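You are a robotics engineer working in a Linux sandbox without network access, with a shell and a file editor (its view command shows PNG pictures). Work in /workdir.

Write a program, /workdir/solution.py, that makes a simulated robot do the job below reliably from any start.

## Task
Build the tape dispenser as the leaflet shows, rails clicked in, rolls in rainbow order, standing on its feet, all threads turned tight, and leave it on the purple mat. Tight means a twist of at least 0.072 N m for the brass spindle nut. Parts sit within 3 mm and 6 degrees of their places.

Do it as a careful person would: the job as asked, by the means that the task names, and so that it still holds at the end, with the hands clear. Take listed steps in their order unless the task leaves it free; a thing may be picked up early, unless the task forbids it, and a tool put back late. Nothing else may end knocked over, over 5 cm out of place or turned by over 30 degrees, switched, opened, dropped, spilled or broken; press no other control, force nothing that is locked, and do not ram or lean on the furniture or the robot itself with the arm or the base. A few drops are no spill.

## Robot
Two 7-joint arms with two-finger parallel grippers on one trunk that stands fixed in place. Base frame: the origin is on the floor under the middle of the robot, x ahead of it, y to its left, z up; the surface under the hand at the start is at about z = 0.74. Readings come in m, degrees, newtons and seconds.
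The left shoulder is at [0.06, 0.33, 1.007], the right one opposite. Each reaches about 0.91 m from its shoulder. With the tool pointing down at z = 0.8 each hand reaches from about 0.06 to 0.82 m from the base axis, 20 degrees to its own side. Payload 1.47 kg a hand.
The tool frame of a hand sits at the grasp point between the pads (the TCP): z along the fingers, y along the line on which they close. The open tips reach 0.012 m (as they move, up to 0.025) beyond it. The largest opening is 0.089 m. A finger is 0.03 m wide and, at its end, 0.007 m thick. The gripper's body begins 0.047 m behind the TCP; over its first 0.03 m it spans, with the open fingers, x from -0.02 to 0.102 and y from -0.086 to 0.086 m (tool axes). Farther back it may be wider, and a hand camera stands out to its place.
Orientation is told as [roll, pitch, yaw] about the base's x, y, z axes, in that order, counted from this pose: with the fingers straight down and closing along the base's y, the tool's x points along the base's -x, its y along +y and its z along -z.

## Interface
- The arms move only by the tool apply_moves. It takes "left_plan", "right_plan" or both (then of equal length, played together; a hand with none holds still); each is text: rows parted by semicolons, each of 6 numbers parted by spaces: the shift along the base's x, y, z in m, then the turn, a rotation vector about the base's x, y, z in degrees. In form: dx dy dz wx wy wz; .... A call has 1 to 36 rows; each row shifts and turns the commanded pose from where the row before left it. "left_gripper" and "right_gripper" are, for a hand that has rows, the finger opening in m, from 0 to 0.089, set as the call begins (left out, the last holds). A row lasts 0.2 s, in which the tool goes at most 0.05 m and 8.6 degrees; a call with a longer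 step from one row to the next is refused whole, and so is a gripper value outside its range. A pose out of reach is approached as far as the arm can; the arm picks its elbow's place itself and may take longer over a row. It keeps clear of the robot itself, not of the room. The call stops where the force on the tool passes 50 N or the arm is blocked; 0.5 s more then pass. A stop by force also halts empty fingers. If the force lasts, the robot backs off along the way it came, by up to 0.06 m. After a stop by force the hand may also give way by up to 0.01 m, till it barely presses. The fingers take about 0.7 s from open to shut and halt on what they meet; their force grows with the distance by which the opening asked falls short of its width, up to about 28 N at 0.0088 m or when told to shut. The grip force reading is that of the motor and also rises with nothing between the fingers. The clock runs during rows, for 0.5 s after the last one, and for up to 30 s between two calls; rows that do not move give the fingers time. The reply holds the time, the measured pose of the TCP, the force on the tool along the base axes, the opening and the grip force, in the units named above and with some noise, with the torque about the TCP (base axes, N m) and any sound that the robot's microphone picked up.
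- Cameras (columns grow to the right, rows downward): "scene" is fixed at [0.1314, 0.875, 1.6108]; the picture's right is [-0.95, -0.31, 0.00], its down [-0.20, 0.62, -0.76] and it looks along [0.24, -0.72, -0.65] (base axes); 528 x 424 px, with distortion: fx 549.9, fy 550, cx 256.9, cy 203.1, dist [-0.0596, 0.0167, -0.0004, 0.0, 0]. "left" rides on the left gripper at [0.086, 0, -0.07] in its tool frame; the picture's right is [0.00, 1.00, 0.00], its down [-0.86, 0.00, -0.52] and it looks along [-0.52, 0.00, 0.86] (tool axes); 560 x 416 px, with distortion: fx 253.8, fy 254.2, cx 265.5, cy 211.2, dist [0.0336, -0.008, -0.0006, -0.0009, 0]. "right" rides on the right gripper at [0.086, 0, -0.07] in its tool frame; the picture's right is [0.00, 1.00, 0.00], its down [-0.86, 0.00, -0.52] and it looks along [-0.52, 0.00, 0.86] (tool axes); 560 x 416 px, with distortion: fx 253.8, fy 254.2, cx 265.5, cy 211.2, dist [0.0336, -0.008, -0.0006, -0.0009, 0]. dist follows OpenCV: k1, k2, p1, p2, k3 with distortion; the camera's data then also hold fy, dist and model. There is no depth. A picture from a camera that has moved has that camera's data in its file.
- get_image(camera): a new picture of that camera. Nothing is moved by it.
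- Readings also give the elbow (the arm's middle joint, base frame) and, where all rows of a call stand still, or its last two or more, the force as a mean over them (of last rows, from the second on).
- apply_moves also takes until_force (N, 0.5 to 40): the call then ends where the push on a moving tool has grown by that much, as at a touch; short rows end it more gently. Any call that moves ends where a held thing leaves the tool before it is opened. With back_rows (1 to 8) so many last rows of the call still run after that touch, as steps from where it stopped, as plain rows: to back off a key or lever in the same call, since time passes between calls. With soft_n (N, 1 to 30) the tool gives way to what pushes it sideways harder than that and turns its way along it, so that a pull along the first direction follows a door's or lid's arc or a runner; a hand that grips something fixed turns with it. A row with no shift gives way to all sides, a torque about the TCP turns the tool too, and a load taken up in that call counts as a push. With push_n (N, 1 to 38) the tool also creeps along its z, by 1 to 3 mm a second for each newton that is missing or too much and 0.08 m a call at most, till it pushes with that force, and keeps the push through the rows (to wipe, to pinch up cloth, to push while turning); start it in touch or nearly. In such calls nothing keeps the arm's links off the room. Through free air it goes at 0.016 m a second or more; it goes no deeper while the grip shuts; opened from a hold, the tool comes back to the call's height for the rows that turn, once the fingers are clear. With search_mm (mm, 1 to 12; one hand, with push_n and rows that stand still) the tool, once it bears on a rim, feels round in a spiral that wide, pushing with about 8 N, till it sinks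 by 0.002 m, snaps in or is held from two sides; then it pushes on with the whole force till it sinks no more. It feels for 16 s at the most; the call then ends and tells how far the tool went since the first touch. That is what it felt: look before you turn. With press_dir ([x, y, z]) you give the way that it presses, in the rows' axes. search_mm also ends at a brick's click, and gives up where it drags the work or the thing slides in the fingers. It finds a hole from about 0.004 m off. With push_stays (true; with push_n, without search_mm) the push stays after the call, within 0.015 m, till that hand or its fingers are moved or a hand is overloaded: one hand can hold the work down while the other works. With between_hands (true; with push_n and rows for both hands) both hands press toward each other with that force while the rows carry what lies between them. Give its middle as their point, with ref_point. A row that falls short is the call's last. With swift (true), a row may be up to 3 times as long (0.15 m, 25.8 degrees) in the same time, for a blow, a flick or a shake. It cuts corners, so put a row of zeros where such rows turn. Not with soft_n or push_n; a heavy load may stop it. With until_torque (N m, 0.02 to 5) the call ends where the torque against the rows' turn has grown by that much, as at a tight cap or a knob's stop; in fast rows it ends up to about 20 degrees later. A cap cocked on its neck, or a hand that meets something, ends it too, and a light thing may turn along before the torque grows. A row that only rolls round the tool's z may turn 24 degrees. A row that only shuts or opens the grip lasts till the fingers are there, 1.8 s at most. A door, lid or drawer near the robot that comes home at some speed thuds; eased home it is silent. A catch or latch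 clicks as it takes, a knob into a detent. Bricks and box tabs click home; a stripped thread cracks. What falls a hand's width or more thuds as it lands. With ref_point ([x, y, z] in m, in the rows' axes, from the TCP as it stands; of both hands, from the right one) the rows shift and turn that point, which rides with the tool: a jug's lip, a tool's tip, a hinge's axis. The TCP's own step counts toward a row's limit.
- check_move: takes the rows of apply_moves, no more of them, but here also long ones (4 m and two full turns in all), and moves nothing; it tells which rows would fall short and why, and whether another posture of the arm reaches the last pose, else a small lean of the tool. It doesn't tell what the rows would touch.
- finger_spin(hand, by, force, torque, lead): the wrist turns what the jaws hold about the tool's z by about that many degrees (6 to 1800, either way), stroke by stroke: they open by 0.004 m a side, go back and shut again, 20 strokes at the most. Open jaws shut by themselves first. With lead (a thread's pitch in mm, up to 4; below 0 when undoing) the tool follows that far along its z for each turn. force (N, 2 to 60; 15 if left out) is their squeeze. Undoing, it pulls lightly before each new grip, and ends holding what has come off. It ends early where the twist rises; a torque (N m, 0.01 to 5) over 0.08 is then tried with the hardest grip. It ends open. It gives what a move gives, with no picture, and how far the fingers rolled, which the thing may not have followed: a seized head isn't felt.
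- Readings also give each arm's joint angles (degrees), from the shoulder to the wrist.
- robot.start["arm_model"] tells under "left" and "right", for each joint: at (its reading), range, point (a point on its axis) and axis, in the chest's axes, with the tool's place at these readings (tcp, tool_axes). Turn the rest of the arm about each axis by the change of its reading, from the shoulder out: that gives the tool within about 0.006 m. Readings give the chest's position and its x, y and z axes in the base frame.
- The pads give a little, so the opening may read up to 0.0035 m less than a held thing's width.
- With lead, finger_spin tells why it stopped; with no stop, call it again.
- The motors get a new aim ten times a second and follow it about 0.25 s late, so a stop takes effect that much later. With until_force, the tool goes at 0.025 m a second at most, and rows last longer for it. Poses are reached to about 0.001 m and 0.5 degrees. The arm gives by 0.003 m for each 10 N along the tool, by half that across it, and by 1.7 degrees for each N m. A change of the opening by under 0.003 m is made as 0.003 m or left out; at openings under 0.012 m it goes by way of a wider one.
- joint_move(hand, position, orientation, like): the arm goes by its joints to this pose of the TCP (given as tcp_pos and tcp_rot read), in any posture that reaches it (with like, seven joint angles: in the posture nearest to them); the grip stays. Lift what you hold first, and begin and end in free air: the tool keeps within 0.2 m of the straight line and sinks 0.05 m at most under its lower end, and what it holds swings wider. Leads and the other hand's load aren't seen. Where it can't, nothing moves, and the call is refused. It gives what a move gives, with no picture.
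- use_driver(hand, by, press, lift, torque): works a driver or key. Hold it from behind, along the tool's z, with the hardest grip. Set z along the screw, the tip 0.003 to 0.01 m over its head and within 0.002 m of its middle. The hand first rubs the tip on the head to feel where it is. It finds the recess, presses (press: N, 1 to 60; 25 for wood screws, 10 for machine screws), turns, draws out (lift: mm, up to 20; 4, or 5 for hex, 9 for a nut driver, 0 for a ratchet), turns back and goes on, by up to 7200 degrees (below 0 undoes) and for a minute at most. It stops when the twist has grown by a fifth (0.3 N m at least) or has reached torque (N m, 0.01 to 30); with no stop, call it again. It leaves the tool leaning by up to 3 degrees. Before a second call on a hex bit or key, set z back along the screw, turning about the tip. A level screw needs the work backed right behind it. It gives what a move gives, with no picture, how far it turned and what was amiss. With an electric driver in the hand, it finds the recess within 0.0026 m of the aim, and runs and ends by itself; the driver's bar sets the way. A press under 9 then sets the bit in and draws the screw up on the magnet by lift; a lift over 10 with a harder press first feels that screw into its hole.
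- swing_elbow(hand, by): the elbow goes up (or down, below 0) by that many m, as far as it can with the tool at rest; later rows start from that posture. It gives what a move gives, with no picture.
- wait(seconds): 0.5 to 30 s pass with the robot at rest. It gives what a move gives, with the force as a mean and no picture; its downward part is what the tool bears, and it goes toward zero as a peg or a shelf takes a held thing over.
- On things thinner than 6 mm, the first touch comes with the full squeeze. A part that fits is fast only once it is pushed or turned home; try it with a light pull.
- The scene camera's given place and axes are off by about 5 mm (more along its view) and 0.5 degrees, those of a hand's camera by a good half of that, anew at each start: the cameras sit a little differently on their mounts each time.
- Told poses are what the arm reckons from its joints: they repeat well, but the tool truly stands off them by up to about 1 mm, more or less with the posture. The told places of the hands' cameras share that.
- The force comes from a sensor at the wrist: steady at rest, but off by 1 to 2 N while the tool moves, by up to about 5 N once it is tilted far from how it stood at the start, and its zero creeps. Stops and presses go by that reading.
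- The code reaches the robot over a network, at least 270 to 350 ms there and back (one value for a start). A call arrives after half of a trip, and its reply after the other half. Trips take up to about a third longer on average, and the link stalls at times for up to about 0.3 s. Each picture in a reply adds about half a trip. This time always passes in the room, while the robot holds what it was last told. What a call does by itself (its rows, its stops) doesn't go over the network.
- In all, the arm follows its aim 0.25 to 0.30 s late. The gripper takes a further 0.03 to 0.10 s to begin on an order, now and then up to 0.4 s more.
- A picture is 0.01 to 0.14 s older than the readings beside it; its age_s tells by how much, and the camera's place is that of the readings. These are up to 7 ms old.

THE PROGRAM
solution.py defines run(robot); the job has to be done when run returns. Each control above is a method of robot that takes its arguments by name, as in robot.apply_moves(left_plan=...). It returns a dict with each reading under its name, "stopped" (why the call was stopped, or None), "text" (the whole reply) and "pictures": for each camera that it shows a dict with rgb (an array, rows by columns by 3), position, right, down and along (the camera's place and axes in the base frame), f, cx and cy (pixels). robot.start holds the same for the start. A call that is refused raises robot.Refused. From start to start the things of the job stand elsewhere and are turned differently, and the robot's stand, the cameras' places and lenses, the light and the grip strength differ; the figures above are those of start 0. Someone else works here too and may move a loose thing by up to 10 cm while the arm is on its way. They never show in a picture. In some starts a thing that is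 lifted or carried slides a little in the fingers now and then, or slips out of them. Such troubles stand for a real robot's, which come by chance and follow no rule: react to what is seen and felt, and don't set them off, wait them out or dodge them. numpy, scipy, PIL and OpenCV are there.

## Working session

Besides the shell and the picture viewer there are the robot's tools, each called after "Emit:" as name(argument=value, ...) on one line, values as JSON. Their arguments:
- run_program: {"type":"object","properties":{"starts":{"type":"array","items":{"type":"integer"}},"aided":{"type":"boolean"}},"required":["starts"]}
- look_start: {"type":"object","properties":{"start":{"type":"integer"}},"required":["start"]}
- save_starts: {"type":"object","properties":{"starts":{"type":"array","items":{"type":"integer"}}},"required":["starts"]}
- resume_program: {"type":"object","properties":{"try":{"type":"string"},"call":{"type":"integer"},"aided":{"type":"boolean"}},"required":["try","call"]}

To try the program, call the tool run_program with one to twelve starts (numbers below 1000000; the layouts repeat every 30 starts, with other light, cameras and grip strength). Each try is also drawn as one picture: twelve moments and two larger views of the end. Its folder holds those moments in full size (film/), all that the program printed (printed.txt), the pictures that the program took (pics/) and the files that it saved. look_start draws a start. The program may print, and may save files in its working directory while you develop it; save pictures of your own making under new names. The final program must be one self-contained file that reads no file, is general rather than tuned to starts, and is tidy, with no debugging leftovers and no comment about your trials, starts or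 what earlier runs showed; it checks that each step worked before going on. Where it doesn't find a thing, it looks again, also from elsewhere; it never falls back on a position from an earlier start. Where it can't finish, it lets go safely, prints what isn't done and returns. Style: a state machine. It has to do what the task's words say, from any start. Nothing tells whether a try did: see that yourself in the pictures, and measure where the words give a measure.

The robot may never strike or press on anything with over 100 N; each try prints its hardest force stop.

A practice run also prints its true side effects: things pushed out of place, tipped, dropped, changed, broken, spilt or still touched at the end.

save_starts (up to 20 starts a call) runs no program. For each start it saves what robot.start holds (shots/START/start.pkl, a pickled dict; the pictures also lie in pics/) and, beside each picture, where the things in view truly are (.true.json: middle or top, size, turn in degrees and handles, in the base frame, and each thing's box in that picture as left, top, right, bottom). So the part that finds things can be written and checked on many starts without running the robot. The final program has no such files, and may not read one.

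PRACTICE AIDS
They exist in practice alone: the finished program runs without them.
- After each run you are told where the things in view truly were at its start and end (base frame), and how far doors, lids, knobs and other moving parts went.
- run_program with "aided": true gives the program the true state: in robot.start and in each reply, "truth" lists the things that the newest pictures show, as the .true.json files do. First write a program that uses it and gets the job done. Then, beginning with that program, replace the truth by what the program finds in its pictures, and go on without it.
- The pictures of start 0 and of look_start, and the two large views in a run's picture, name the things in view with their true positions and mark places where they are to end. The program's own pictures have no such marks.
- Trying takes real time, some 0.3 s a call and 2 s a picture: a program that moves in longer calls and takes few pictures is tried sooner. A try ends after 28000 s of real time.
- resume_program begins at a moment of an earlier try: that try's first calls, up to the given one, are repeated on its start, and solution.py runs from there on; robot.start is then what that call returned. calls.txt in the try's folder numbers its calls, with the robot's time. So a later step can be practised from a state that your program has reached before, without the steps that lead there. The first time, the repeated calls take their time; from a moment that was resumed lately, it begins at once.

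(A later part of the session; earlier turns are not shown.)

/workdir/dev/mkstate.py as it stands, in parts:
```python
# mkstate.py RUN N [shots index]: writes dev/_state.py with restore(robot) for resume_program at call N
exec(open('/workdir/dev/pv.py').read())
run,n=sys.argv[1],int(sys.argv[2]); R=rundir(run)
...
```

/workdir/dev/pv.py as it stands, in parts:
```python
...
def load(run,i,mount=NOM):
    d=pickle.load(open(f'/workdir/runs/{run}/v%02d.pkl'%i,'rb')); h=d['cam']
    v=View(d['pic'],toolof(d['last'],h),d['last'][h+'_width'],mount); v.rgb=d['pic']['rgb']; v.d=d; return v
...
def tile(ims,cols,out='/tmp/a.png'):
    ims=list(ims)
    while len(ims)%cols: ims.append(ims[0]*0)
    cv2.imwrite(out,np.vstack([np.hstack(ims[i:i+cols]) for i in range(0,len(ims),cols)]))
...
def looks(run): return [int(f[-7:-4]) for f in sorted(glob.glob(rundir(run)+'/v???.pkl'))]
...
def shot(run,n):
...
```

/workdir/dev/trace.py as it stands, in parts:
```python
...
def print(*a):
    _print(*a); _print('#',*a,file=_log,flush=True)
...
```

Emit:
resume_program(try="011_start0", call=240, aided=true)

```text
start 0: the program crashed; ended at 538 s after 34 calls; force stops 0; side effects: none; picture: runs/012_start0/film.png
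truly, at the start (base frame, m): purple mat top [0.386, -0.177, 0.752], turned -88.0 degrees; dispenser frame middle [0.432, -0.179, 0.822], turned -88.0 degrees; red washi roll middle [0.386, -0.042, 0.759], turned 92.0 degrees; orange washi roll middle [0.465, 0.101, 0.759], turned 92.0 degrees; yellow washi roll middle [0.38, 0.098, 0.759], turned 92.0 degrees; green washi roll middle [0.471, -0.039, 0.759], turned 92.0 degrees; teal washi roll middle [0.468, 0.031, 0.759], turned 92.0 degrees; blue washi roll middle [0.377, 0.167, 0.759], turned 92.0 degrees; purple washi roll middle [0.462, 0.171, 0.759], turned 92.0 degrees; end plate middle [0.389, -0.36, 0.758], turned -88.0 degrees; tape rail middle [0.511, -0.395, 0.819], turned 92.0 degrees; tape rail middle [0.513, -0.45, 0.819], turned 92.0 degrees; brass spindle nut middle [0.404, -0.477, 0.759], turned 92.0 degrees; black washi roll middle [0.383, 0.028, 0.759], turned 92.0 degrees; purple project board middle [0.386, -0.177, 0.764], turned -88.0 degrees; dispenser leaflet middle [0.761, -0.065, 0.873], turned -102.0 degrees
truly, at the end (base frame, m): dispenser frame middle [0.356, -0.172, 0.822], turned -86.0 degrees; end plate middle [0.357, -0.172, 0.878], turned -87.0 degrees; tape rail middle [0.324, -0.187, 0.819], turned -42.0 degrees; brass spindle nut middle [0.356, -0.169, 0.891], turned 158.0 degrees; purple project board middle [0.387, -0.177, 0.764], turned -88.0 degrees; letter b peg middle [0.528, -0.763, 0.764], turned -180.0 degrees; letter e peg middle [0.57, -0.742, 0.764], turned 0.0 degrees; letter o peg middle [0.528, -0.805, 0.764], turned -90.0 degrees
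[ 0.3 -0.4  0.7] [0.06 0.01 0.  ] stopped in row 4 (right hand): the torque grew by the amount asked; the commanded pose is now the measured one
  slow 113.73233116251969 113.93233116251974 [ 0.3549 -0.17    0.9089] [-3.1 -1.4  9.2] [-0.04  0.17  0.02] 
  slow 112.23233116251969 112.33233116251972 [ 0.3554 -0.1691  0.9088] [-2.5  0.6  9.4] [0.03 0.09 0.01] 
  slow 110.73233116251969 110.93233116251969 [ 0.3561 -0.169   0.9087] [-1.4  0.1  9.5] [-0.06  0.14  0.06] 
  slow 109.23233116251969 109.33233116251972 [ 0.3562 -0.1687  0.9087] [-0.2 -1.1 10.8] [-0.16  0.15  0.07] 
  slow 107.73233116251969 107.93233116251969 [ 0.3562 -0.1689  0.9087] [ 0.7 -1.4  9.2] [-0.11  0.15  0.07] 
  slow 106.23233116251969 106.53233116251971 [ 0.356  -0.1689  0.9087] [-1.5 -1.9 10. ] [-0.09  0.19  0.04] 
  slow 104.73233116251969 105.13233116251973 [ 0.3562 -0.1686  0.9087] [-1.  -0.6  9.9] [-0.12  0.18  0.08] 
  slow 103.23233116251969 103.43233116251969 [ 0.3562 -0.1691  0.9087] [ 0.8 -0.8  9. ] [-0.08  0.21  0.08] 
  slow 101.73233116251969 102.03233116251971 [ 0.3564 -0.1693  0.9087] [-2.3 -1.6 12.3] [-0.16  0.24  0.06] 
  slow 100.23233116251969 100.63233116251973 [ 0.3561 -0.1693  0.9087] [ 0.5 -0.9  9.4] [-0.08  0.17  0.05] 
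  slow 98.73233116251969 98.93233116251974 [ 0.3562 -0.1689  0.9087] [-1.6 -0.2  9.7] [-0.06  0.17  0.05] 
  slow 97.23233116251969 97.53233116251971 [ 0.356  -0.1689  0.9087] [-2.1 -0.2 10. ] [-0.12  0.14  0.05] 
  slow 95.73233116251969 96.13233116251968 [ 0.3561 -0.1691  0.9087] [ 0.  -0.2  9.1] [-0.07  0.16  0.06] 
  slow 94.23233116251969 94.53233116251971 [ 0.3562 -0.1689  0.9087] [-1.7 -0.3  9.6] [-0.05  0.16  0.08] 
  slow 92.73233116251969 92.93233116251969 [ 0.356  -0.169   0.9087] [ 0.2 -1.3  9.2] [-0.13  0.15  0.09] 
  slow 91.23233116251969 91.53233116251971 [ 0.3561 -0.1687  0.9087] [-1.5 -0.8 10.1] [-0.1   0.16  0.06] 
frame True [0.5775 0.3642 0.    ] -20.178593956249376
Traceback (most recent call last):
  File "solution.py", line 1212, in run
    b.travel(arm,Pose((0.3,-0.5,1.0),tool_axes(0)))
    ~~~~~~~~^^^^^^^^^^^^^^^^^^^^^^^^^^^^^^^^^^^^^^^
  File "solution.py", line 842, in travel
    raise Setback(f"the {arm.hand} hand did not get through: {stopped}")
<run_path>.Setback: the right hand did not get through: None
```

```bash
cd /workdir && cut -c1-330 runs/012_start0/trace.txt | grep -v '^#' | head -24;  cut -c1-500 runs/012_start0/trace.txt | tail -4
```

```text
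241 t472 apply r 2 {} [0.3538, -0.1708, 0.9136] [0.0, 0.2, -177.8] F [-0.1, -0.3, 0.1] T [0.03, -0.03, 0.0] w 0.0343 0.2 q [14, -24, 14, 149, 6, 54, 21]  
242 t475 apply r 8 {} [0.3539, -0.1707, 0.9134] [-0.1, 0.2, -16.4] F [-0.2, 0.0, 0.5] T [0.0, -0.04, 0.0] w 0.0343 0.0 q [41, -23, -12, 148, -6, 55, -130]  
243 t476 apply r 2 {} [0.3541, -0.1708, 0.9135] [-0.1, 0.2, -16.7] F [0.0, -0.1, -0.1] T [0.01, 0.0, 0.0] w 0.0343 0.0 q [41, -23, -12, 148, -6, 55, -130]  
244 LOOK right None 
245 t478 apply r 2 {} [0.3541, -0.1708, 0.9135] [-0.1, 0.2, -16.8] F [-0.2, -0.2, 0.1] T [0.02, -0.04, 0.01] w 0.0343 0.2 q [41, -23, -12, 148, -6, 55, -130]  
246 t480 apply r 4 {'right_gripper': 0.0} [0.3541, -0.1708, 0.9135] [-0.1, 0.2, -16.8] F [-0.1, -0.1, 0.1] T [-0.01, -0.02, 0.01] w 0.0221 27.6 q [41, -23, -12, 148, -6, 55, -130]  
247 t488 apply r 27 {'push_n': 8, 'until_torque': 0.05} [0.355, -0.1702, 0.9124] [-0.3, -0.3, 73.2] F [-0.8, 0.7, 6.9] T [0.01, 0.07, 0.02] w 0.0221 28.4 q [-5, -27, 32, 148, 17, 56, 121]  
248 t490 apply r 4 {'right_gripper': 0.034} [0.3549, -0.1701, 0.9124] [-0.3, -0.3, 73.2] F [0.2, 0.2, 0.1] T [-0.04, 0.02, 0.0] w 0.0341 0.0 q [-5, -27, 32, 148, 17, 56, 121]  
249 t493 apply r 12 {} [0.3537, -0.1714, 0.9083] [0.1, 0.2, -16.4] F [-0.2, -0.1, -0.1] T [0.0, -0.04, 0.0] w 0.0341 0.0 q [41, -23, -12, 149, -6, 54, -131]  
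250 t495 apply r 2 {} [0.3537, -0.1713, 0.9083] [0.1, 0.1, -16.6] F [-0.2, -0.4, 0.2] T [0.05, -0.04, 0.0] w 0.0341 0.0 q [41, -23, -12, 149, -6, 54, -130]  
251 LOOK right None 
252 t496 apply r 2 {} [0.3545, -0.1712, 0.9086] [0.1, 0.1, -16.6] F [0.1, 0.1, 0.1] T [-0.03, 0.0, -0.01] w 0.0341 0.0 q [41, -23, -12, 149, -6, 54, -130]  
253 t498 apply r 4 {'right_gripper': 0.0} [0.3545, -0.171, 0.909] [0.1, 0.1, -16.6] F [0.0, 0.5, 1.6] T [0.0, -0.06, 0.0] w 0.0211 27.9 q [41, -23, -12, 149, -6, 54, -130]  
254 t500 apply r 27 {'push_n': 8, 'until_torque': 0.05} [0.3546, -0.1702, 0.9089] [0.0, -0.1, -36.4] F [0.3, -0.4, 0.7] T [0.06, 0.01, 0.0] w 0.0211 27.6 q [38, -22, -9, 149, -4, 53, -112] stopped in row 4 (right hand): the torque grew by the amount asked; the commanded pose is  
255 t502 apply r 5 {'push_n': 10} [0.3549, -0.17, 0.9089] [0.1, 0.0, -37.7] F [-3.1, -1.4, 9.2] T [-0.04, 0.17, 0.02] w 0.0211 27.3 q [37, -22, -9, 149, -4, 53, -111]  
256 t503 apply r 5 {'push_n': 10} [0.3554, -0.1691, 0.9088] [0.1, 0.0, -39.3] F [-2.5, 0.6, 9.4] T [0.03, 0.09, 0.01] w 0.0211 28.1 q [37, -22, -8, 149, -4, 53, -109]  
257 t505 apply r 5 {'push_n': 10} [0.3561, -0.169, 0.9087] [0.2, 0.0, -40.7] F [-1.4, 0.1, 9.5] T [-0.06, 0.14, 0.06] w 0.0211 27.6 q [37, -22, -8, 149, -4, 53, -108]  
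258 t507 apply r 5 {'push_n': 10} [0.3562, -0.1687, 0.9087] [0.1, -0.2, -42.3] F [-0.2, -1.1, 10.8] T [-0.16, 0.15, 0.07] w 0.0211 27.4 q [37, -22, -8, 149, -4, 53, -106]  
259 t509 apply r 5 {'push_n': 10} [0.3562, -0.1689, 0.9087] [0.1, -0.3, -43.7] F [0.7, -1.4, 9.2] T [-0.11, 0.15, 0.07] w 0.0211 28.3 q [36, -22, -8, 149, -4, 53, -105]  
260 t511 apply r 5 {'push_n': 10} [0.356, -0.1689, 0.9087] [0.1, -0.2, -45.1] F [-1.5, -1.9, 10.0] T [-0.09, 0.19, 0.04] w 0.0211 27.8 q [36, -22, -7, 149, -4, 53, -103]  
261 t513 apply r 5 {'push_n': 10} [0.3562, -0.1686, 0.9087] [0.1, -0.2, -46.5] F [-1.0, -0.6, 9.9] T [-0.12, 0.18, 0.08] w 0.0211 28.1 q [36, -22, -7, 149, -4, 53, -102]  
262 t514 apply r 5 {'push_n': 10} [0.3562, -0.1691, 0.9087] [0.1, -0.3, -48.2] F [0.8, -0.8, 9.0] T [-0.08, 0.21, 0.08] w 0.0211 27.3 q [36, -22, -7, 149, -4, 53, -100]  
263 t516 apply r 5 {'push_n': 10} [0.3564, -0.1693, 0.9087] [0.0, -0.3, -49.6] F [-2.3, -1.6, 12.3] T [-0.16, 0.24, 0.06] w 0.0211 28.3 q [35, -22, -6, 149, -3, 53, -99]  
264 t518 apply r 5 {'push_n': 10} [0.3561, -0.1693, 0.9087] [0.1, -0.3, -51.0] F [0.5, -0.9, 9.4] T [-0.08, 0.17, 0.05] w 0.0211 28.1 q [35, -22, -6, 149, -3, 53, -98]  
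272 t533 apply r 2 {} [0.3544, -0.1708, 0.9334] [0.1, -0.2, -60.2] F [-0.3, -0.1, 0.0] T [-0.01, -0.04, -0.01] w 0.0343 0.1 q [34, -24, -5, 146, -2, 58, -89]  
273 LOOK right None 
# frame True [0.5775 0.3642 0.    ] -20.178593956249376
274 t538 apply r 19 {} [0.299, -0.502, 0.9904] [0.0, 0.0, 179.9] F [-0.2, 0.2, -0.2] T [-0.03, -0.04, 0.0] w 0.0343 0.1 q [-16, -38, -16, 145, -10, 72, -25]  
```

```bash
cd /workdir
cut -c1-900 runs/010_start0/trace.txt | head -20; cat dev/e5.py
```

```text
189 t379 finge r 1 {'by': 360, 'force': 15, 'lead': 1.0} [0.3491, -0.1714, 0.9169] [0.2, -0.2, 28.2] F [0.1, -0.4, -0.3] T [0.04, 0.01, 0.0] w 0.0324 0.0 q [-25, -37, 49, 147, 31, 63, 154]  ['fingers rolled: 360.0', 'strokes: 3']
# spin [ 0.3491 -0.1714  0.9169] [0.2, -0.2, 28.2] [0.1, -0.4, -0.3] [0.04, 0.01, 0.0] 0.0324 ['fingers rolled: 360.0', 'strokes: 3']
190 LOOK right nut brass spindle nut true-believed [2.  1.3 0.6] yaw 95.0 tilt 0 z [0.889, 0.903]
191 t406 finge r 1 {'by': 360, 'force': 15, 'lead': 1.0} [0.3476, -0.171, 0.9163] [0.1, -0.1, 27.9] F [-0.2, -0.3, -0.1] T [0.04, -0.04, 0.01] w 0.0324 0.1 q [-24, -38, 49, 148, 31, 63, 155]  ['fingers rolled: 360.0', 'strokes: 3']
# spin [ 0.3476 -0.171   0.9163] [0.1, -0.1, 27.9] [-0.2, -0.3, -0.1] [0.04, -0.04, 0.01] 0.0324 ['fingers rolled: 360.0', 'strokes: 3']
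192 LOOK right nut brass spindle nut true-believed [4.5 3.  0.2] yaw 98.0 tilt 0 z [0.888, 0.902]
193 t453 finge r 1 {'by': 720, 'force': 15, 'lead': 1.0, 'torque': 0.05} [0.346, -0.1696, 0.9152] [0.1, -0.2, 27.8] F [-0.2, 0.1, -0.1] T [-0.03, -0.04, 0.0] w 0.0329 0.0 q [-24, -38, 50, 148, 32, 63, 155]  ['fingers rolled: 720.0', 'strokes: 5']
# spin [ 0.346  -0.1696  0.9152] [0.1, -0.2, 27.8] [-0.2, 0.1, -0.1] [-0.03, -0.04, 0.0] 0.0329 ['fingers rolled: 720.0', 'strokes: 5']
194 LOOK right nut brass spindle nut true-believed [11.1 11.6  0.3] yaw 128.0 tilt 0 z [0.887, 0.901]
195 t471 finge r 1 {'by': 720, 'force': 15, 'lead': 1.0, 'torque': 0.05} [0.3461, -0.1697, 0.912] [-0.2, 0.0, 177.5] F [0.1, -0.3, 0.2] T [0.04, 0.01, 0.0] w 0.0 22.3 q [2, -27, 27, 150, 14, 56, 20] the grip shut on nothing ['fingers rolled: 30.0', 'strokes: 1', 'stopped: the grip shut on nothing']
# spin [ 0.3461 -0.1697  0.912 ] [-0.2, 0.0, 177.5] [0.1, -0.3, 0.2] [0.04, 0.01, 0.0] 0.0 ['fingers rolled: 30.0', 'strokes: 1', 'stopped: the grip shut on nothing']
196 LOOK right nut end plate true-believed [  3.8  34.7 -12.5] yaw -56.0 tilt 0 z [0.872, 0.884]
197 t473 finge r 1 {'by': 720, 'force': 15, 'lead': 1.0, 'torque': 0.05} [0.3461, -0.1697, 0.912] [-0.2, 0.0, 177.5] F [0.1, -0.1, 0.2] T [0.01, 0.0, 0.01] w 0.0 22.0 q [2, -27, 27, 150, 14, 56, 20] the jaws are shut, and hold nothing ['fingers rolled: 0.0', 'strokes: 0', 'stopped: the jaws are shut, and hold nothing']
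# spin [ 0.3461 -0.1697  0.912 ] [-0.2, 0.0, 177.5] [0.1, -0.1, 0.2] [0.01, 0.0, 0.01] 0.0 ['fingers rolled: 0.0', 'strokes: 0', 'stopped: the jaws are shut, and hold nothing']
198 LOOK right nut end plate true-believed [  3.8  34.7 -12.5] yaw -56.0 tilt 0 z [0.872, 0.884]
def run(robot):
    b=B(robot)
    Z=np.zeros(6); h='right'
    F=vec(0.4311,-0.176,0.752); RF=rot_z(2.3); Bk=vec(0.5114,-0.4229,0.752)
    for f in (12,16,20,25,30,35):
        L=b.rows(h,[vec(0,0,-0.002,0,0,0)]*12,until_force=f)
        if 'click' in L['text']: print(L['text']); break
    b.rows(h,[Z]*3)
    b.rows(h,[vec(0,0,0.001,0,0,0)]*2+[Z]*3)
    b.grip(h,0.03,4)
    b.go(h,b.pose(h)[0]+vec(0,0,0.07))
    b.pic(h)
    s=-1;yaw=-300
    r=Bk+RF@vec(0,s*0.028,0)
    b.jm(h,r+vec(0,0,0.19),tool_axes(-180))
    b.go(h,r+vec(0,0,0.115),tool_axes(-180),grip=0.035,still=2)
    b.grip(h,0.0,5)
    b.go(h,r+vec(0,0,0.19),step=0.02,still=2)
    t=F+RF@vec(s*0.033,-0.015,0)
    b.go(h,t+vec(0,-0.06,0.19),tool_axes(yaw))
    b.go(h,t+vec(0,0,0.19),tool_axes(yaw))
    b.go(h,t+vec(0.002,0,0.126),tool_axes(yaw),still=2)
    b.pic(h)
    L=b.rows(h,[Z]*3,push_n=30,search_mm=4); print(L['text'])
    b.rows(h,[Z]*3)
    b.pic(h)
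    b.grip(h,0.03,4)
    b.go(h,t+vec(0,0,0.19))
    b.pic(h)
```

```bash
cd /workdir && cut -c1-260 runs/009_start0/trace.txt | sed -n '1,75p'
```

```text
1 t4 joint l 1 {} [0.2995, 0.4289, 1.0402] [0.1, 0.3, 179.8] F [-0.1, 0.2, 0.1] T [-0.02, -0.02, 0.0] w 0.0888 0.1 q [-24, -44, 1, 142, 1, 82, -23]  
2 t5 apply l 3 {} [0.3, 0.4291, 1.0003] [0.1, 0.2, -179.8] F [-0.2, -0.1, 0.1] T [0.02, -0.03, 0.0] w 0.0888 0.0 q [-23, -44, 1, 148, 1, 76, -23]  
3 t9 joint r 1 {} [0.3002, -0.4294, 1.0399] [0.1, 0.0, 179.8] F [-0.1, -0.3, 0.1] T [0.04, 0.0, 0.01] w 0.0888 0.1 q [-23, -44, 0, 142, 0, 82, -22]  
4 t10 apply r 3 {} [0.3004, -0.4291, 1.0] [0.1, 0.0, 179.9] F [-0.2, 0.0, 0.1] T [-0.01, -0.02, 0.0] w 0.0888 0.0 q [-23, -44, 0, 148, 0, 76, -22]  
5 t14 apply l 13 {} [0.4806, 0.1199, 1.0201] [-0.1, 9.9, -179.8] F [-0.1, -0.1, 0.1] T [0.02, -0.02, 0.0] w 0.0888 0.0 q [-15, -11, 40, 120, 3, 60, 25]  
6 LOOK left None 
7 t18 apply l 13 {} [0.2994, 0.4291, 0.9997] [0.1, 0.1, 179.9] F [-0.1, 0.2, -0.1] T [-0.04, -0.01, 0.0] w 0.0888 0.1 q [-23, -44, 0, 148, 0, 76, -23]  
8 t21 apply r 10 {} [0.4807, -0.2999, 1.0193] [0.0, 10.0, 179.9] F [-0.1, -0.1, 0.3] T [0.02, 0.0, 0.0] w 0.0888 0.0 q [-16, -20, 18, 130, 6, 59, -1]  
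9 LOOK right None 
# work place [ 0.4329 -0.1745  0.752 ] [ 0.35  -0.17   0.752] 30.115283348104494
10 t25 apply r 9 {'right_gripper': 0.05} [0.4329, -0.1742, 0.9318] [-0.1, 0.1, -177.6] F [-0.5, 0.0, -0.1] T [-0.01, -0.08, 0.01] w 0.0499 0.1 q [-8, -12, 30, 134, 7, 56, 15]  
11 LOOK right None 
# seen frame [-0.8364 -0.5673  0.    ] -0.0932997918786782
12 t27 apply r 1 {} [0.4325, -0.1756, 0.9264] [-0.1, 0.1, -177.6] F [-0.3, -0.1, -0.2] T [0.01, -0.05, 0.0] w 0.0499 0.1 q [-8, -12, 30, 135, 7, 56, 14]  
13 t30 apply r 12 {'until_force': 8} [0.4323, -0.1754, 0.8665] [-0.1, 0.0, -177.6] F [0.1, 0.1, 0.0] T [-0.02, 0.01, 0.01] w 0.0499 0.0 q [-9, -5, 31, 140, 4, 44, 17]  
14 t32 apply r 4 {'right_gripper': 0.0} [0.4325, -0.1755, 0.8669] [-0.1, 0.1, -177.6] F [-0.1, -0.4, 0.2] T [0.03, -0.01, 0.0] w 0.0228 28.1 q [-9, -5, 31, 140, 4, 44, 17]  
# width 0.0228
15 t33 apply r 2 {} [0.4321, -0.175, 0.8795] [-0.1, 0.1, -177.6] F [-0.1, -0.1, -0.8] T [0.0, -0.01, 0.0] w 0.0228 28.1 q [-8, -6, 31, 139, 5, 47, 17]  
16 t36 apply r 8 {} [0.3511, -0.1699, 0.8825] [0.0, 0.2, -150.1] F [-0.3, 0.2, -0.8] T [-0.03, -0.04, 0.0] w 0.0228 27.5 q [0, -23, 29, 152, 14, 49, -12]  
17 LOOK right frame dispenser frame true-believed [-0.2 -0.4 -0.1] yaw -60.0 tilt 0 z [0.768, 0.909]
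# gauge frame [-1.2799  0.1191 -0.3655] [ 0.0263 -1.4178  0.4546] 0.7533039647577092 227
18 t40 apply r 13 {'until_force': 4} [0.3526, -0.1698, 0.8667] [0.0, 1.3, -149.6] F [-0.2, 0.1, 0.3] T [0.02, 0.05, 0.01] w 0.0228 28.1 q [0, -21, 30, 154, 15, 45, -13] stopped in row 13 (right hand): the force on the tool changed by as much as was asked; the 
# down at [ 0.3511 -0.1708  0.7521]
19 t42 apply r 4 {'right_gripper': 0.05} [0.3516, -0.1702, 0.8671] [0.0, 1.3, -149.6] F [-0.1, 0.0, 0.0] T [-0.02, -0.02, 0.0] w 0.0497 0.1 q [0, -21, 30, 154, 15, 45, -13]  
20 t46 apply r 16 {'right_gripper': 0.089} [0.3507, -0.171, 0.9316] [-0.2, 0.0, 118.7] F [0.2, 0.0, 0.1] T [-0.02, 0.04, 0.0] w 0.0888 0.0 q [-17, -34, 42, 146, 25, 63, 69]  
21 LOOK right None 
22 t53 apply r 27 {'right_gripper': 0.089} [0.3531, -0.171, 0.9314] [0.2, 0.0, -61.2] F [0.0, 0.3, 0.0] T [-0.06, 0.0, 0.0] w 0.0888 0.1 q [18, -25, 10, 147, 5, 58, -94]  
23 LOOK right None 
# tune right 0.9202185792349726 [ 0.3522 -0.1701  0.7519] 30.35580977874276
24 t59 apply r 19 {'right_gripper': 0.03} [0.5118, -0.3949, 0.9164] [0.1, -0.3, -177.8] F [-0.2, -0.1, -0.1] T [0.0, -0.03, -0.01] w 0.0295 0.0 q [-10, 1, 2, 124, 0, 55, -10]  
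25 LOOK right None 
# seen first rail [-1.4147 -0.8734  0.    ] 0.01665349022408691
26 t61 apply r 1 {} [0.5105, -0.3955, 0.9112] [0.1, -0.3, -177.8] F [0.1, 0.1, 0.0] T [-0.01, 0.01, 0.01] w 0.0295 0.0 q [-10, 1, 2, 125, 0, 54, -10]  
27 t63 apply r 9 {'until_force': 8} [0.5108, -0.3954, 0.8662] [0.1, -0.3, -177.8] F [0.0, -0.1, 0.3] T [-0.01, 0.0, 0.0] w 0.0295 0.0 q [-10, 5, 2, 128, 0, 47, -10]  
28 t65 apply r 4 {'right_gripper': 0.0} [0.5107, -0.3954, 0.8665] [0.0, -0.3, -177.8] F [-0.3, 0.1, 0.1] T [0.03, -0.05, 0.0] w 0.012 28.2 q [-10, 5, 2, 128, 0, 47, -10]  
# width 0.012
29 t67 apply r 2 {} [0.5102, -0.3954, 0.8787] [0.1, -0.3, -177.8] F [0.1, 0.3, -0.3] T [-0.05, 0.01, -0.01] w 0.012 28.0 q [-10, 4, 2, 128, 0, 49, -10]  
30 t69 apply r 2 {} [0.5107, -0.3955, 0.917] [0.1, -0.1, -177.8] F [-0.2, 0.2, -0.4] T [-0.04, -0.04, 0.0] w 0.012 28.1 q [-10, 1, 2, 125, 0, 55, -10]  
31 t73 apply r 16 {} [0.3882, -0.1665, 0.8822] [0.0, -0.2, -154.2] F [-0.3, 0.1, -0.2] T [-0.03, -0.05, -0.01] w 0.012 27.5 q [8, -13, 18, 145, 6, 48, -4]  
32 LOOK right first rail tape rail true-believed [ 0.1 -0.2  0.3] yaw 116.0 tilt 1 z [0.771, 0.898]
# gauge first rail [-0.0706 -0.0224 -0.0191] [ 0.0829  0.0653 -0.    ] 0.9777777777777777 90
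# frame True [ 0.2252 -0.749   0.    ] 0.32578247322626197
33 t75 apply r 2 {} [0.3877, -0.1671, 0.8768] [0.0, -0.2, -154.2] F [-0.3, 0.0, -0.1] T [-0.01, -0.04, 0.0] w 0.012 28.0 q [8, -13, 18, 146, 6, 47, -4]  
34 t78 apply r 8 {'until_force': 4} [0.3883, -0.167, 0.8678] [0.0, -0.2, -154.2] F [-0.2, 0.1, 0.5] T [-0.02, -0.01, 0.0] w 0.012 27.8 q [8, -12, 19, 146, 5, 45, -3] stopped in row 8 (right hand): the force on the tool changed by as much as was asked; the  
# touch True 0.005319448830807261
35 t79 apply r 4 {} [0.3895, -0.1661, 0.8676] [0.1, -0.1, -154.2] F [-1.4, -0.5, 9.8] T [-0.06, 0.08, 0.0] w 0.012 27.6 q [8, -11, 19, 146, 5, 45, -3]  
# pressed 0.004  0.005119451627725979 [-1.4 -0.5  9.8]
36 t81 apply r 2 {} [0.3904, -0.1662, 0.8674] [-0.1, 0.1, -154.2] F [-1.6, 0.1, 13.0] T [-0.1, 0.13, 0.0] w 0.012 28.0 q [8, -11, 19, 146, 5, 44, -4]  
# pressed 0.0055  0.004921407848561876 [-1.6  0.1 13. ]
37 t82 apply r 2 {} [0.3905, -0.1657, 0.8673] [0.1, 0.2, -154.2] F [-1.0, -0.6, 14.8] T [-0.05, 0.09, 0.0] w 0.012 28.2 q [8, -11, 19, 146, 5, 44, -3]  
# pressed 0.006999999999999999  0.0048219326123958295 [-1.  -0.6 14.8]
38 t83 apply r 2 {} [0.3903, -0.1655, 0.8665] [0.1, 0.3, -154.2] F [-3.1, -0.4, 17.2] T [0.0, 0.03, 0.0] w 0.012 27.9 q [8, -11, 19, 146, 5, 44, -3]  ['heard: snap']
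# pressed 0.008499999999999999 heard: snap 0.004023432682375705 [-3.1 -0.4 17.2]
39 t85 apply r 4 {} [0.3879, -0.167, 0.8665] [0.1, -0.1, -154.2] F [0.2, -0.2, 0.2] T [0.03, -0.06, 0.0] w 0.012 27.3 q [8, -12, 19, 147, 5, 45, -3]  
40 t87 apply r 4 {'right_gripper': 0.024} [0.388, -0.167, 0.8665] [0.1, -0.1, -154.2] F [0.0, 0.0, 0.2] T [0.0, 0.01, -0.01] w 0.0235 0.0 q [8, -11, 19, 146, 5, 45, -3]  
41 t90 apply r 14 {'right_gripper': 0.03} [0.5128, -0.4511, 0.9168] [0.2, -0.1, -177.5] F [-0.2, 0.1, -0.1] T [-0.03, -0.03, 0.0] w 0.0295 0.0 q [-11, 3, -4, 122, 0, 55, -17]  
42 LOOK right None 
# seen second rail [ 0.4135 -0.1653  0.    ] 0.17863312559668998
43 t92 apply r 1 {} [0.5129, -0.4511, 0.9115] [0.1, -0.1, -177.5] F [-0.1, 0.0, 0.1] T [-0.02, -0.01, -0.01] w 0.0295 0.0 q [-11, 4, -4, 122, 0, 54, -18]  
44 t95 apply r 9 {'until_force': 8} [0.5127, -0.4514, 0.8665] [0.1, -0.1, -177.5] F [-0.2, 0.1, 0.2] T [-0.04, -0.03, 0.0] w 0.0295 0.1 q [-11, 7, -4, 126, 0, 47, -18]  
45 t97 apply r 4 {'right_gripper': 0.0} [0.5126, -0.4512, 0.8666] [0.1, -0.1, -177.5] F [0.1, 0.5, 0.4] T [0.0, -0.01, 0.0] w 0.012 27.9 q [-11, 7, -4, 126, 0, 47, -18]  
# width 0.012
46 t98 apply r 2 {} [0.5131, -0.451, 0.8789] [0.1, -0.1, -177.5] F [-0.1, 0.2, -0.3] T [-0.02, 0.0, -0.01] w 0.012 28.0 q [-11, 6, -4, 125, 0, 49, -18]  
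47 t99 apply r 2 {} [0.5128, -0.4513, 0.919] [0.2, -0.1, -177.5] F [-0.2, 0.1, -0.3] T [-0.02, -0.04, 0.0] w 0.012 28.2 q [-11, 3, -4, 122, 0, 55, -17]  
48 t104 apply r 20 {} [0.3309, -0.2009, 0.8824] [0.3, 0.0, 74.8] F [-0.2, -0.4, -0.1] T [0.06, -0.04, -0.01] w 0.012 27.6 q [-4, -30, 29, 157, 19, 52, 116]  
49 LOOK right second rail tape rail true-believed [0.7 0.1 0.2] yaw -15.0 tilt 0 z [0.772, 0.898]
# gauge second rail [-0.1895 -0.1384 -0.0733] [ 0.0895 -0.3185  0.    ] 0.9887640449438202 89
# frame True [-0.3474 -0.7083  0.    ] -0.060592630137595194
50 t106 apply r 2 {} [0.3302, -0.2024, 0.8774] [0.3, 0.0, 74.8] F [-0.2, -0.1, -0.1] T [0.01, -0.03, -0.01] w 0.012 27.8 q [-4, -30, 29, 157, 19, 51, 116]  
51 t107 apply r 2 {} [0.3299, -0.2011, 0.8776] [0.3, 0.0, 74.9] F [-0.1, 0.0, 0.2] T [0.0, -0.02, -0.01] w 0.012 27.9 q [-4, -30, 30, 157, 19, 51, 116]  
52 t108 apply r 2 {} [0.331, -0.2008, 0.8773] [0.3, 0.0, 74.8] F [0.2, 0.0, -0.2] T [-0.01, 0.03, -0.01] w 0.012 28.0 q [-4, -30, 30, 157, 19, 51, 116]  
53 t111 apply r 8 {'until_force': 4} [0.3314, -0.2006, 0.868] [0.3, 0.0, 74.8] F [0.2, 0.1, 0.7] T [-0.02, 0.02, -0.01] w 0.012 27.8 q [-4, -28, 30, 158, 19, 49, 116] stopped in row 8 (right hand): the force on the tool changed by as much as was asked; the  
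# touch True 0.005476595627419645
54 t113 apply r 4 {} [0.3322, -0.1999, 0.8677] [0.3, 0.0, 74.9] F [-1.8, -0.6, 10.3] T [-0.12, 0.18, -0.01] w 0.012 28.5 q [-4, -28, 30, 158, 19, 49, 116]  
# pressed 0.004  0.005176595627419567 [-1.8 -0.6 10.3]
```

```bash
cd /workdir && grep LOOK runs/009_start0/trace.txt | cut -c1-150 | tail -14; cat > /tmp/v.py <<'E'
exec(open('/workdir/dev/pv.py').read())
ls=looks('009'); print(ls)
ims=[]
for n in ls[-9:]:
    v=shot('009',n); im=cv2.resize(v.rgb[:,:,::-1],None,fx=1,fy=1); cv2.putText(im,str(n),(5,20),0,0.7,(0,0,255),2); ims.append(im)
tile(ims,3)
E
python /tmp/v.py
python - <<'E'
import json,glob,numpy as np
for s in range(30):
    T={}
    for f in glob.glob(f'/workdir/shots/{s}/pics/*.true.json')+glob.glob(f'/workdir/shots/{s}/*.true.json'):
        d=json.load(open(f)); d=d['things'] if isinstance(d,dict) else d
        for t in d: T[t['name']]=t
    if s==0: print(T['dispenser leaflet'], T['purple project board'])
    l=T.get('dispenser leaflet'); m=T['purple project board']; fr=T.get('dispenser frame')
    print(s, fr and fr['centre'], m['centre'], m['yaw'], l and np.round(np.array(l['centre'])-m['centre'],3), l and l['yaw'])
E
```

```text
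133 LOOK left None 
135 LOOK left None 
141 LOOK left blue roll blue washi roll true-believed [-0.7 -0.3 -0.4] yaw 93.0 tilt 0 z [0.91, 0.925]
146 LOOK left None 
148 LOOK left None 
154 LOOK left purple roll purple washi roll true-believed [ 0.1 -0.3  0.3] yaw 92.0 tilt 0 z [0.911, 0.926]
161 LOOK left None 
164 LOOK right None 
170 LOOK right end plate end plate true-believed [ 0.5 -0.1 -0.2] yaw -60.0 tilt 0 z [0.909, 0.921]
173 LOOK right end plate end plate true-believed [ 0.   0.5 -2.5] yaw -60.0 tilt 0 z [0.884, 0.897]
178 LOOK right None 
180 LOOK right None 
186 LOOK right nut brass spindle nut true-believed [ 0.8  0.3 -0.2] yaw 92.0 tilt 0 z [0.91, 0.924]
189 LOOK right nut brass spindle nut true-believed [1.5 0.4 0.8] yaw 94.0 tilt 0 z [0.89, 0.904]
[6, 9, 11, 17, 21, 23, 25, 32, 42, 49, 63, 65, 67, 73, 79, 81, 87, 92, 94, 100, 107, 109, 115, 120, 122, 128, 133, 135, 141, 146, 148, 154, 161, 164, 170, 173, 178, 180, 186, 189]
{'name': 'dispenser leaflet', 'centre': [0.761, -0.065, 0.873], 'size': [0.42, 0.193, 0.265], 'yaw': -102.0, 'tilt': 0, 'foot_top_z': [0.74, 1.005], 'box': [-34, 224, 290, 416]} {'name': 'purple project board', 'centre': [0.386, -0.177, 0.764], 'size': [0.8, 0.37, 0.048], 'yaw': -88.0, 'tilt': 0, 'foot_top_z': [0.74, 0.788], 'box': [-35, -11, 362, 205]}
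0 [0.432, -0.179, 0.822] [0.386, -0.177, 0.764] -88.0 [0.375 0.112 0.109] -102.0
1 [0.464, -0.206, 0.822] [0.419, -0.203, 0.764] -90.0 [0.338 0.082 0.109] -90.0
2 [0.538, -0.09, 0.822] [0.493, -0.088, 0.764] -89.0 None None
3 [0.555, -0.139, 0.822] [0.51, -0.136, 0.764] -91.0 [0.35  0.008 0.109] -78.0
4 [0.447, -0.014, 0.822] [0.402, -0.011, 0.764] -90.0 [ 0.358 -0.093  0.109] -87.0
5 [0.438, -0.043, 0.822] [0.394, -0.038, 0.764] -93.0 [ 0.356 -0.014  0.109] -100.0
6 [0.483, -0.109, 0.822] [0.438, -0.104, 0.764] -92.0 None None
7 [0.523, -0.103, 0.822] [0.478, -0.099, 0.764] -91.0 None None
8 [0.604, -0.002, 0.822] [0.559, 0.0, 0.764] -88.0 None None
9 [0.484, -0.037, 0.822] [0.439, -0.033, 0.764] -91.0 [ 0.387 -0.044  0.109] -85.0
10 [0.445, -0.245, 0.822] [0.4, -0.24, 0.764] -92.0 [0.344 0.177 0.109] -92.0
11 [0.615, -0.156, 0.822] [0.57, -0.153, 0.764] -90.0 None None
12 [0.611, -0.096, 0.822] [0.566, -0.092, 0.764] -91.0 None None
13 [0.585, -0.153, 0.822] [0.54, -0.149, 0.764] -92.0 None None
14 [0.563, -0.093, 0.822] [0.518, -0.091, 0.764] -88.0 None None
15 [0.572, -0.243, 0.822] [0.527, -0.24, 0.764] -90.0 None None
16 [0.52, -0.137, 0.822] [0.475, -0.135, 0.764] -89.0 None None
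17 [0.498, -0.152, 0.822] [0.453, -0.149, 0.764] -90.0 None None
18 [0.589, -0.192, 0.822] [0.544, -0.186, 0.764] -93.0 None None
19 [0.501, -0.183, 0.822] [0.456, -0.183, 0.764] -86.0 [0.367 0.089 0.109] -97.0
20 [0.476, -0.06, 0.822] [0.431, -0.058, 0.764] -88.0 [0.395 0.041 0.109] -99.0
21 [0.551, -0.142, 0.822] [0.506, -0.139, 0.764] -90.0 None None
22 [0.597, -0.205, 0.822] [0.552, -0.201, 0.764] -91.0 None None
23 [0.541, -0.125, 0.822] [0.496, -0.124, 0.764] -87.0 None None
24 [0.537, -0.084, 0.822] [0.491, -0.082, 0.764] -89.0 None None
25 [0.497, -0.079, 0.822] [0.452, -0.079, 0.764] -87.0 None None
26 [0.528, -0.135, 0.822] [0.483, -0.131, 0.764] -91.0 None None
27 [0.516, -0.155, 0.822] [0.472, -0.151, 0.764] -91.0 [0.343 0.007 0.109] -81.0
28 [0.581, -0.072, 0.822] [0.536, -0.067, 0.764] -91.0 None None
29 [0.611, -0.094, 0.822] [0.567, -0.089, 0.764] -92.0 None None
```

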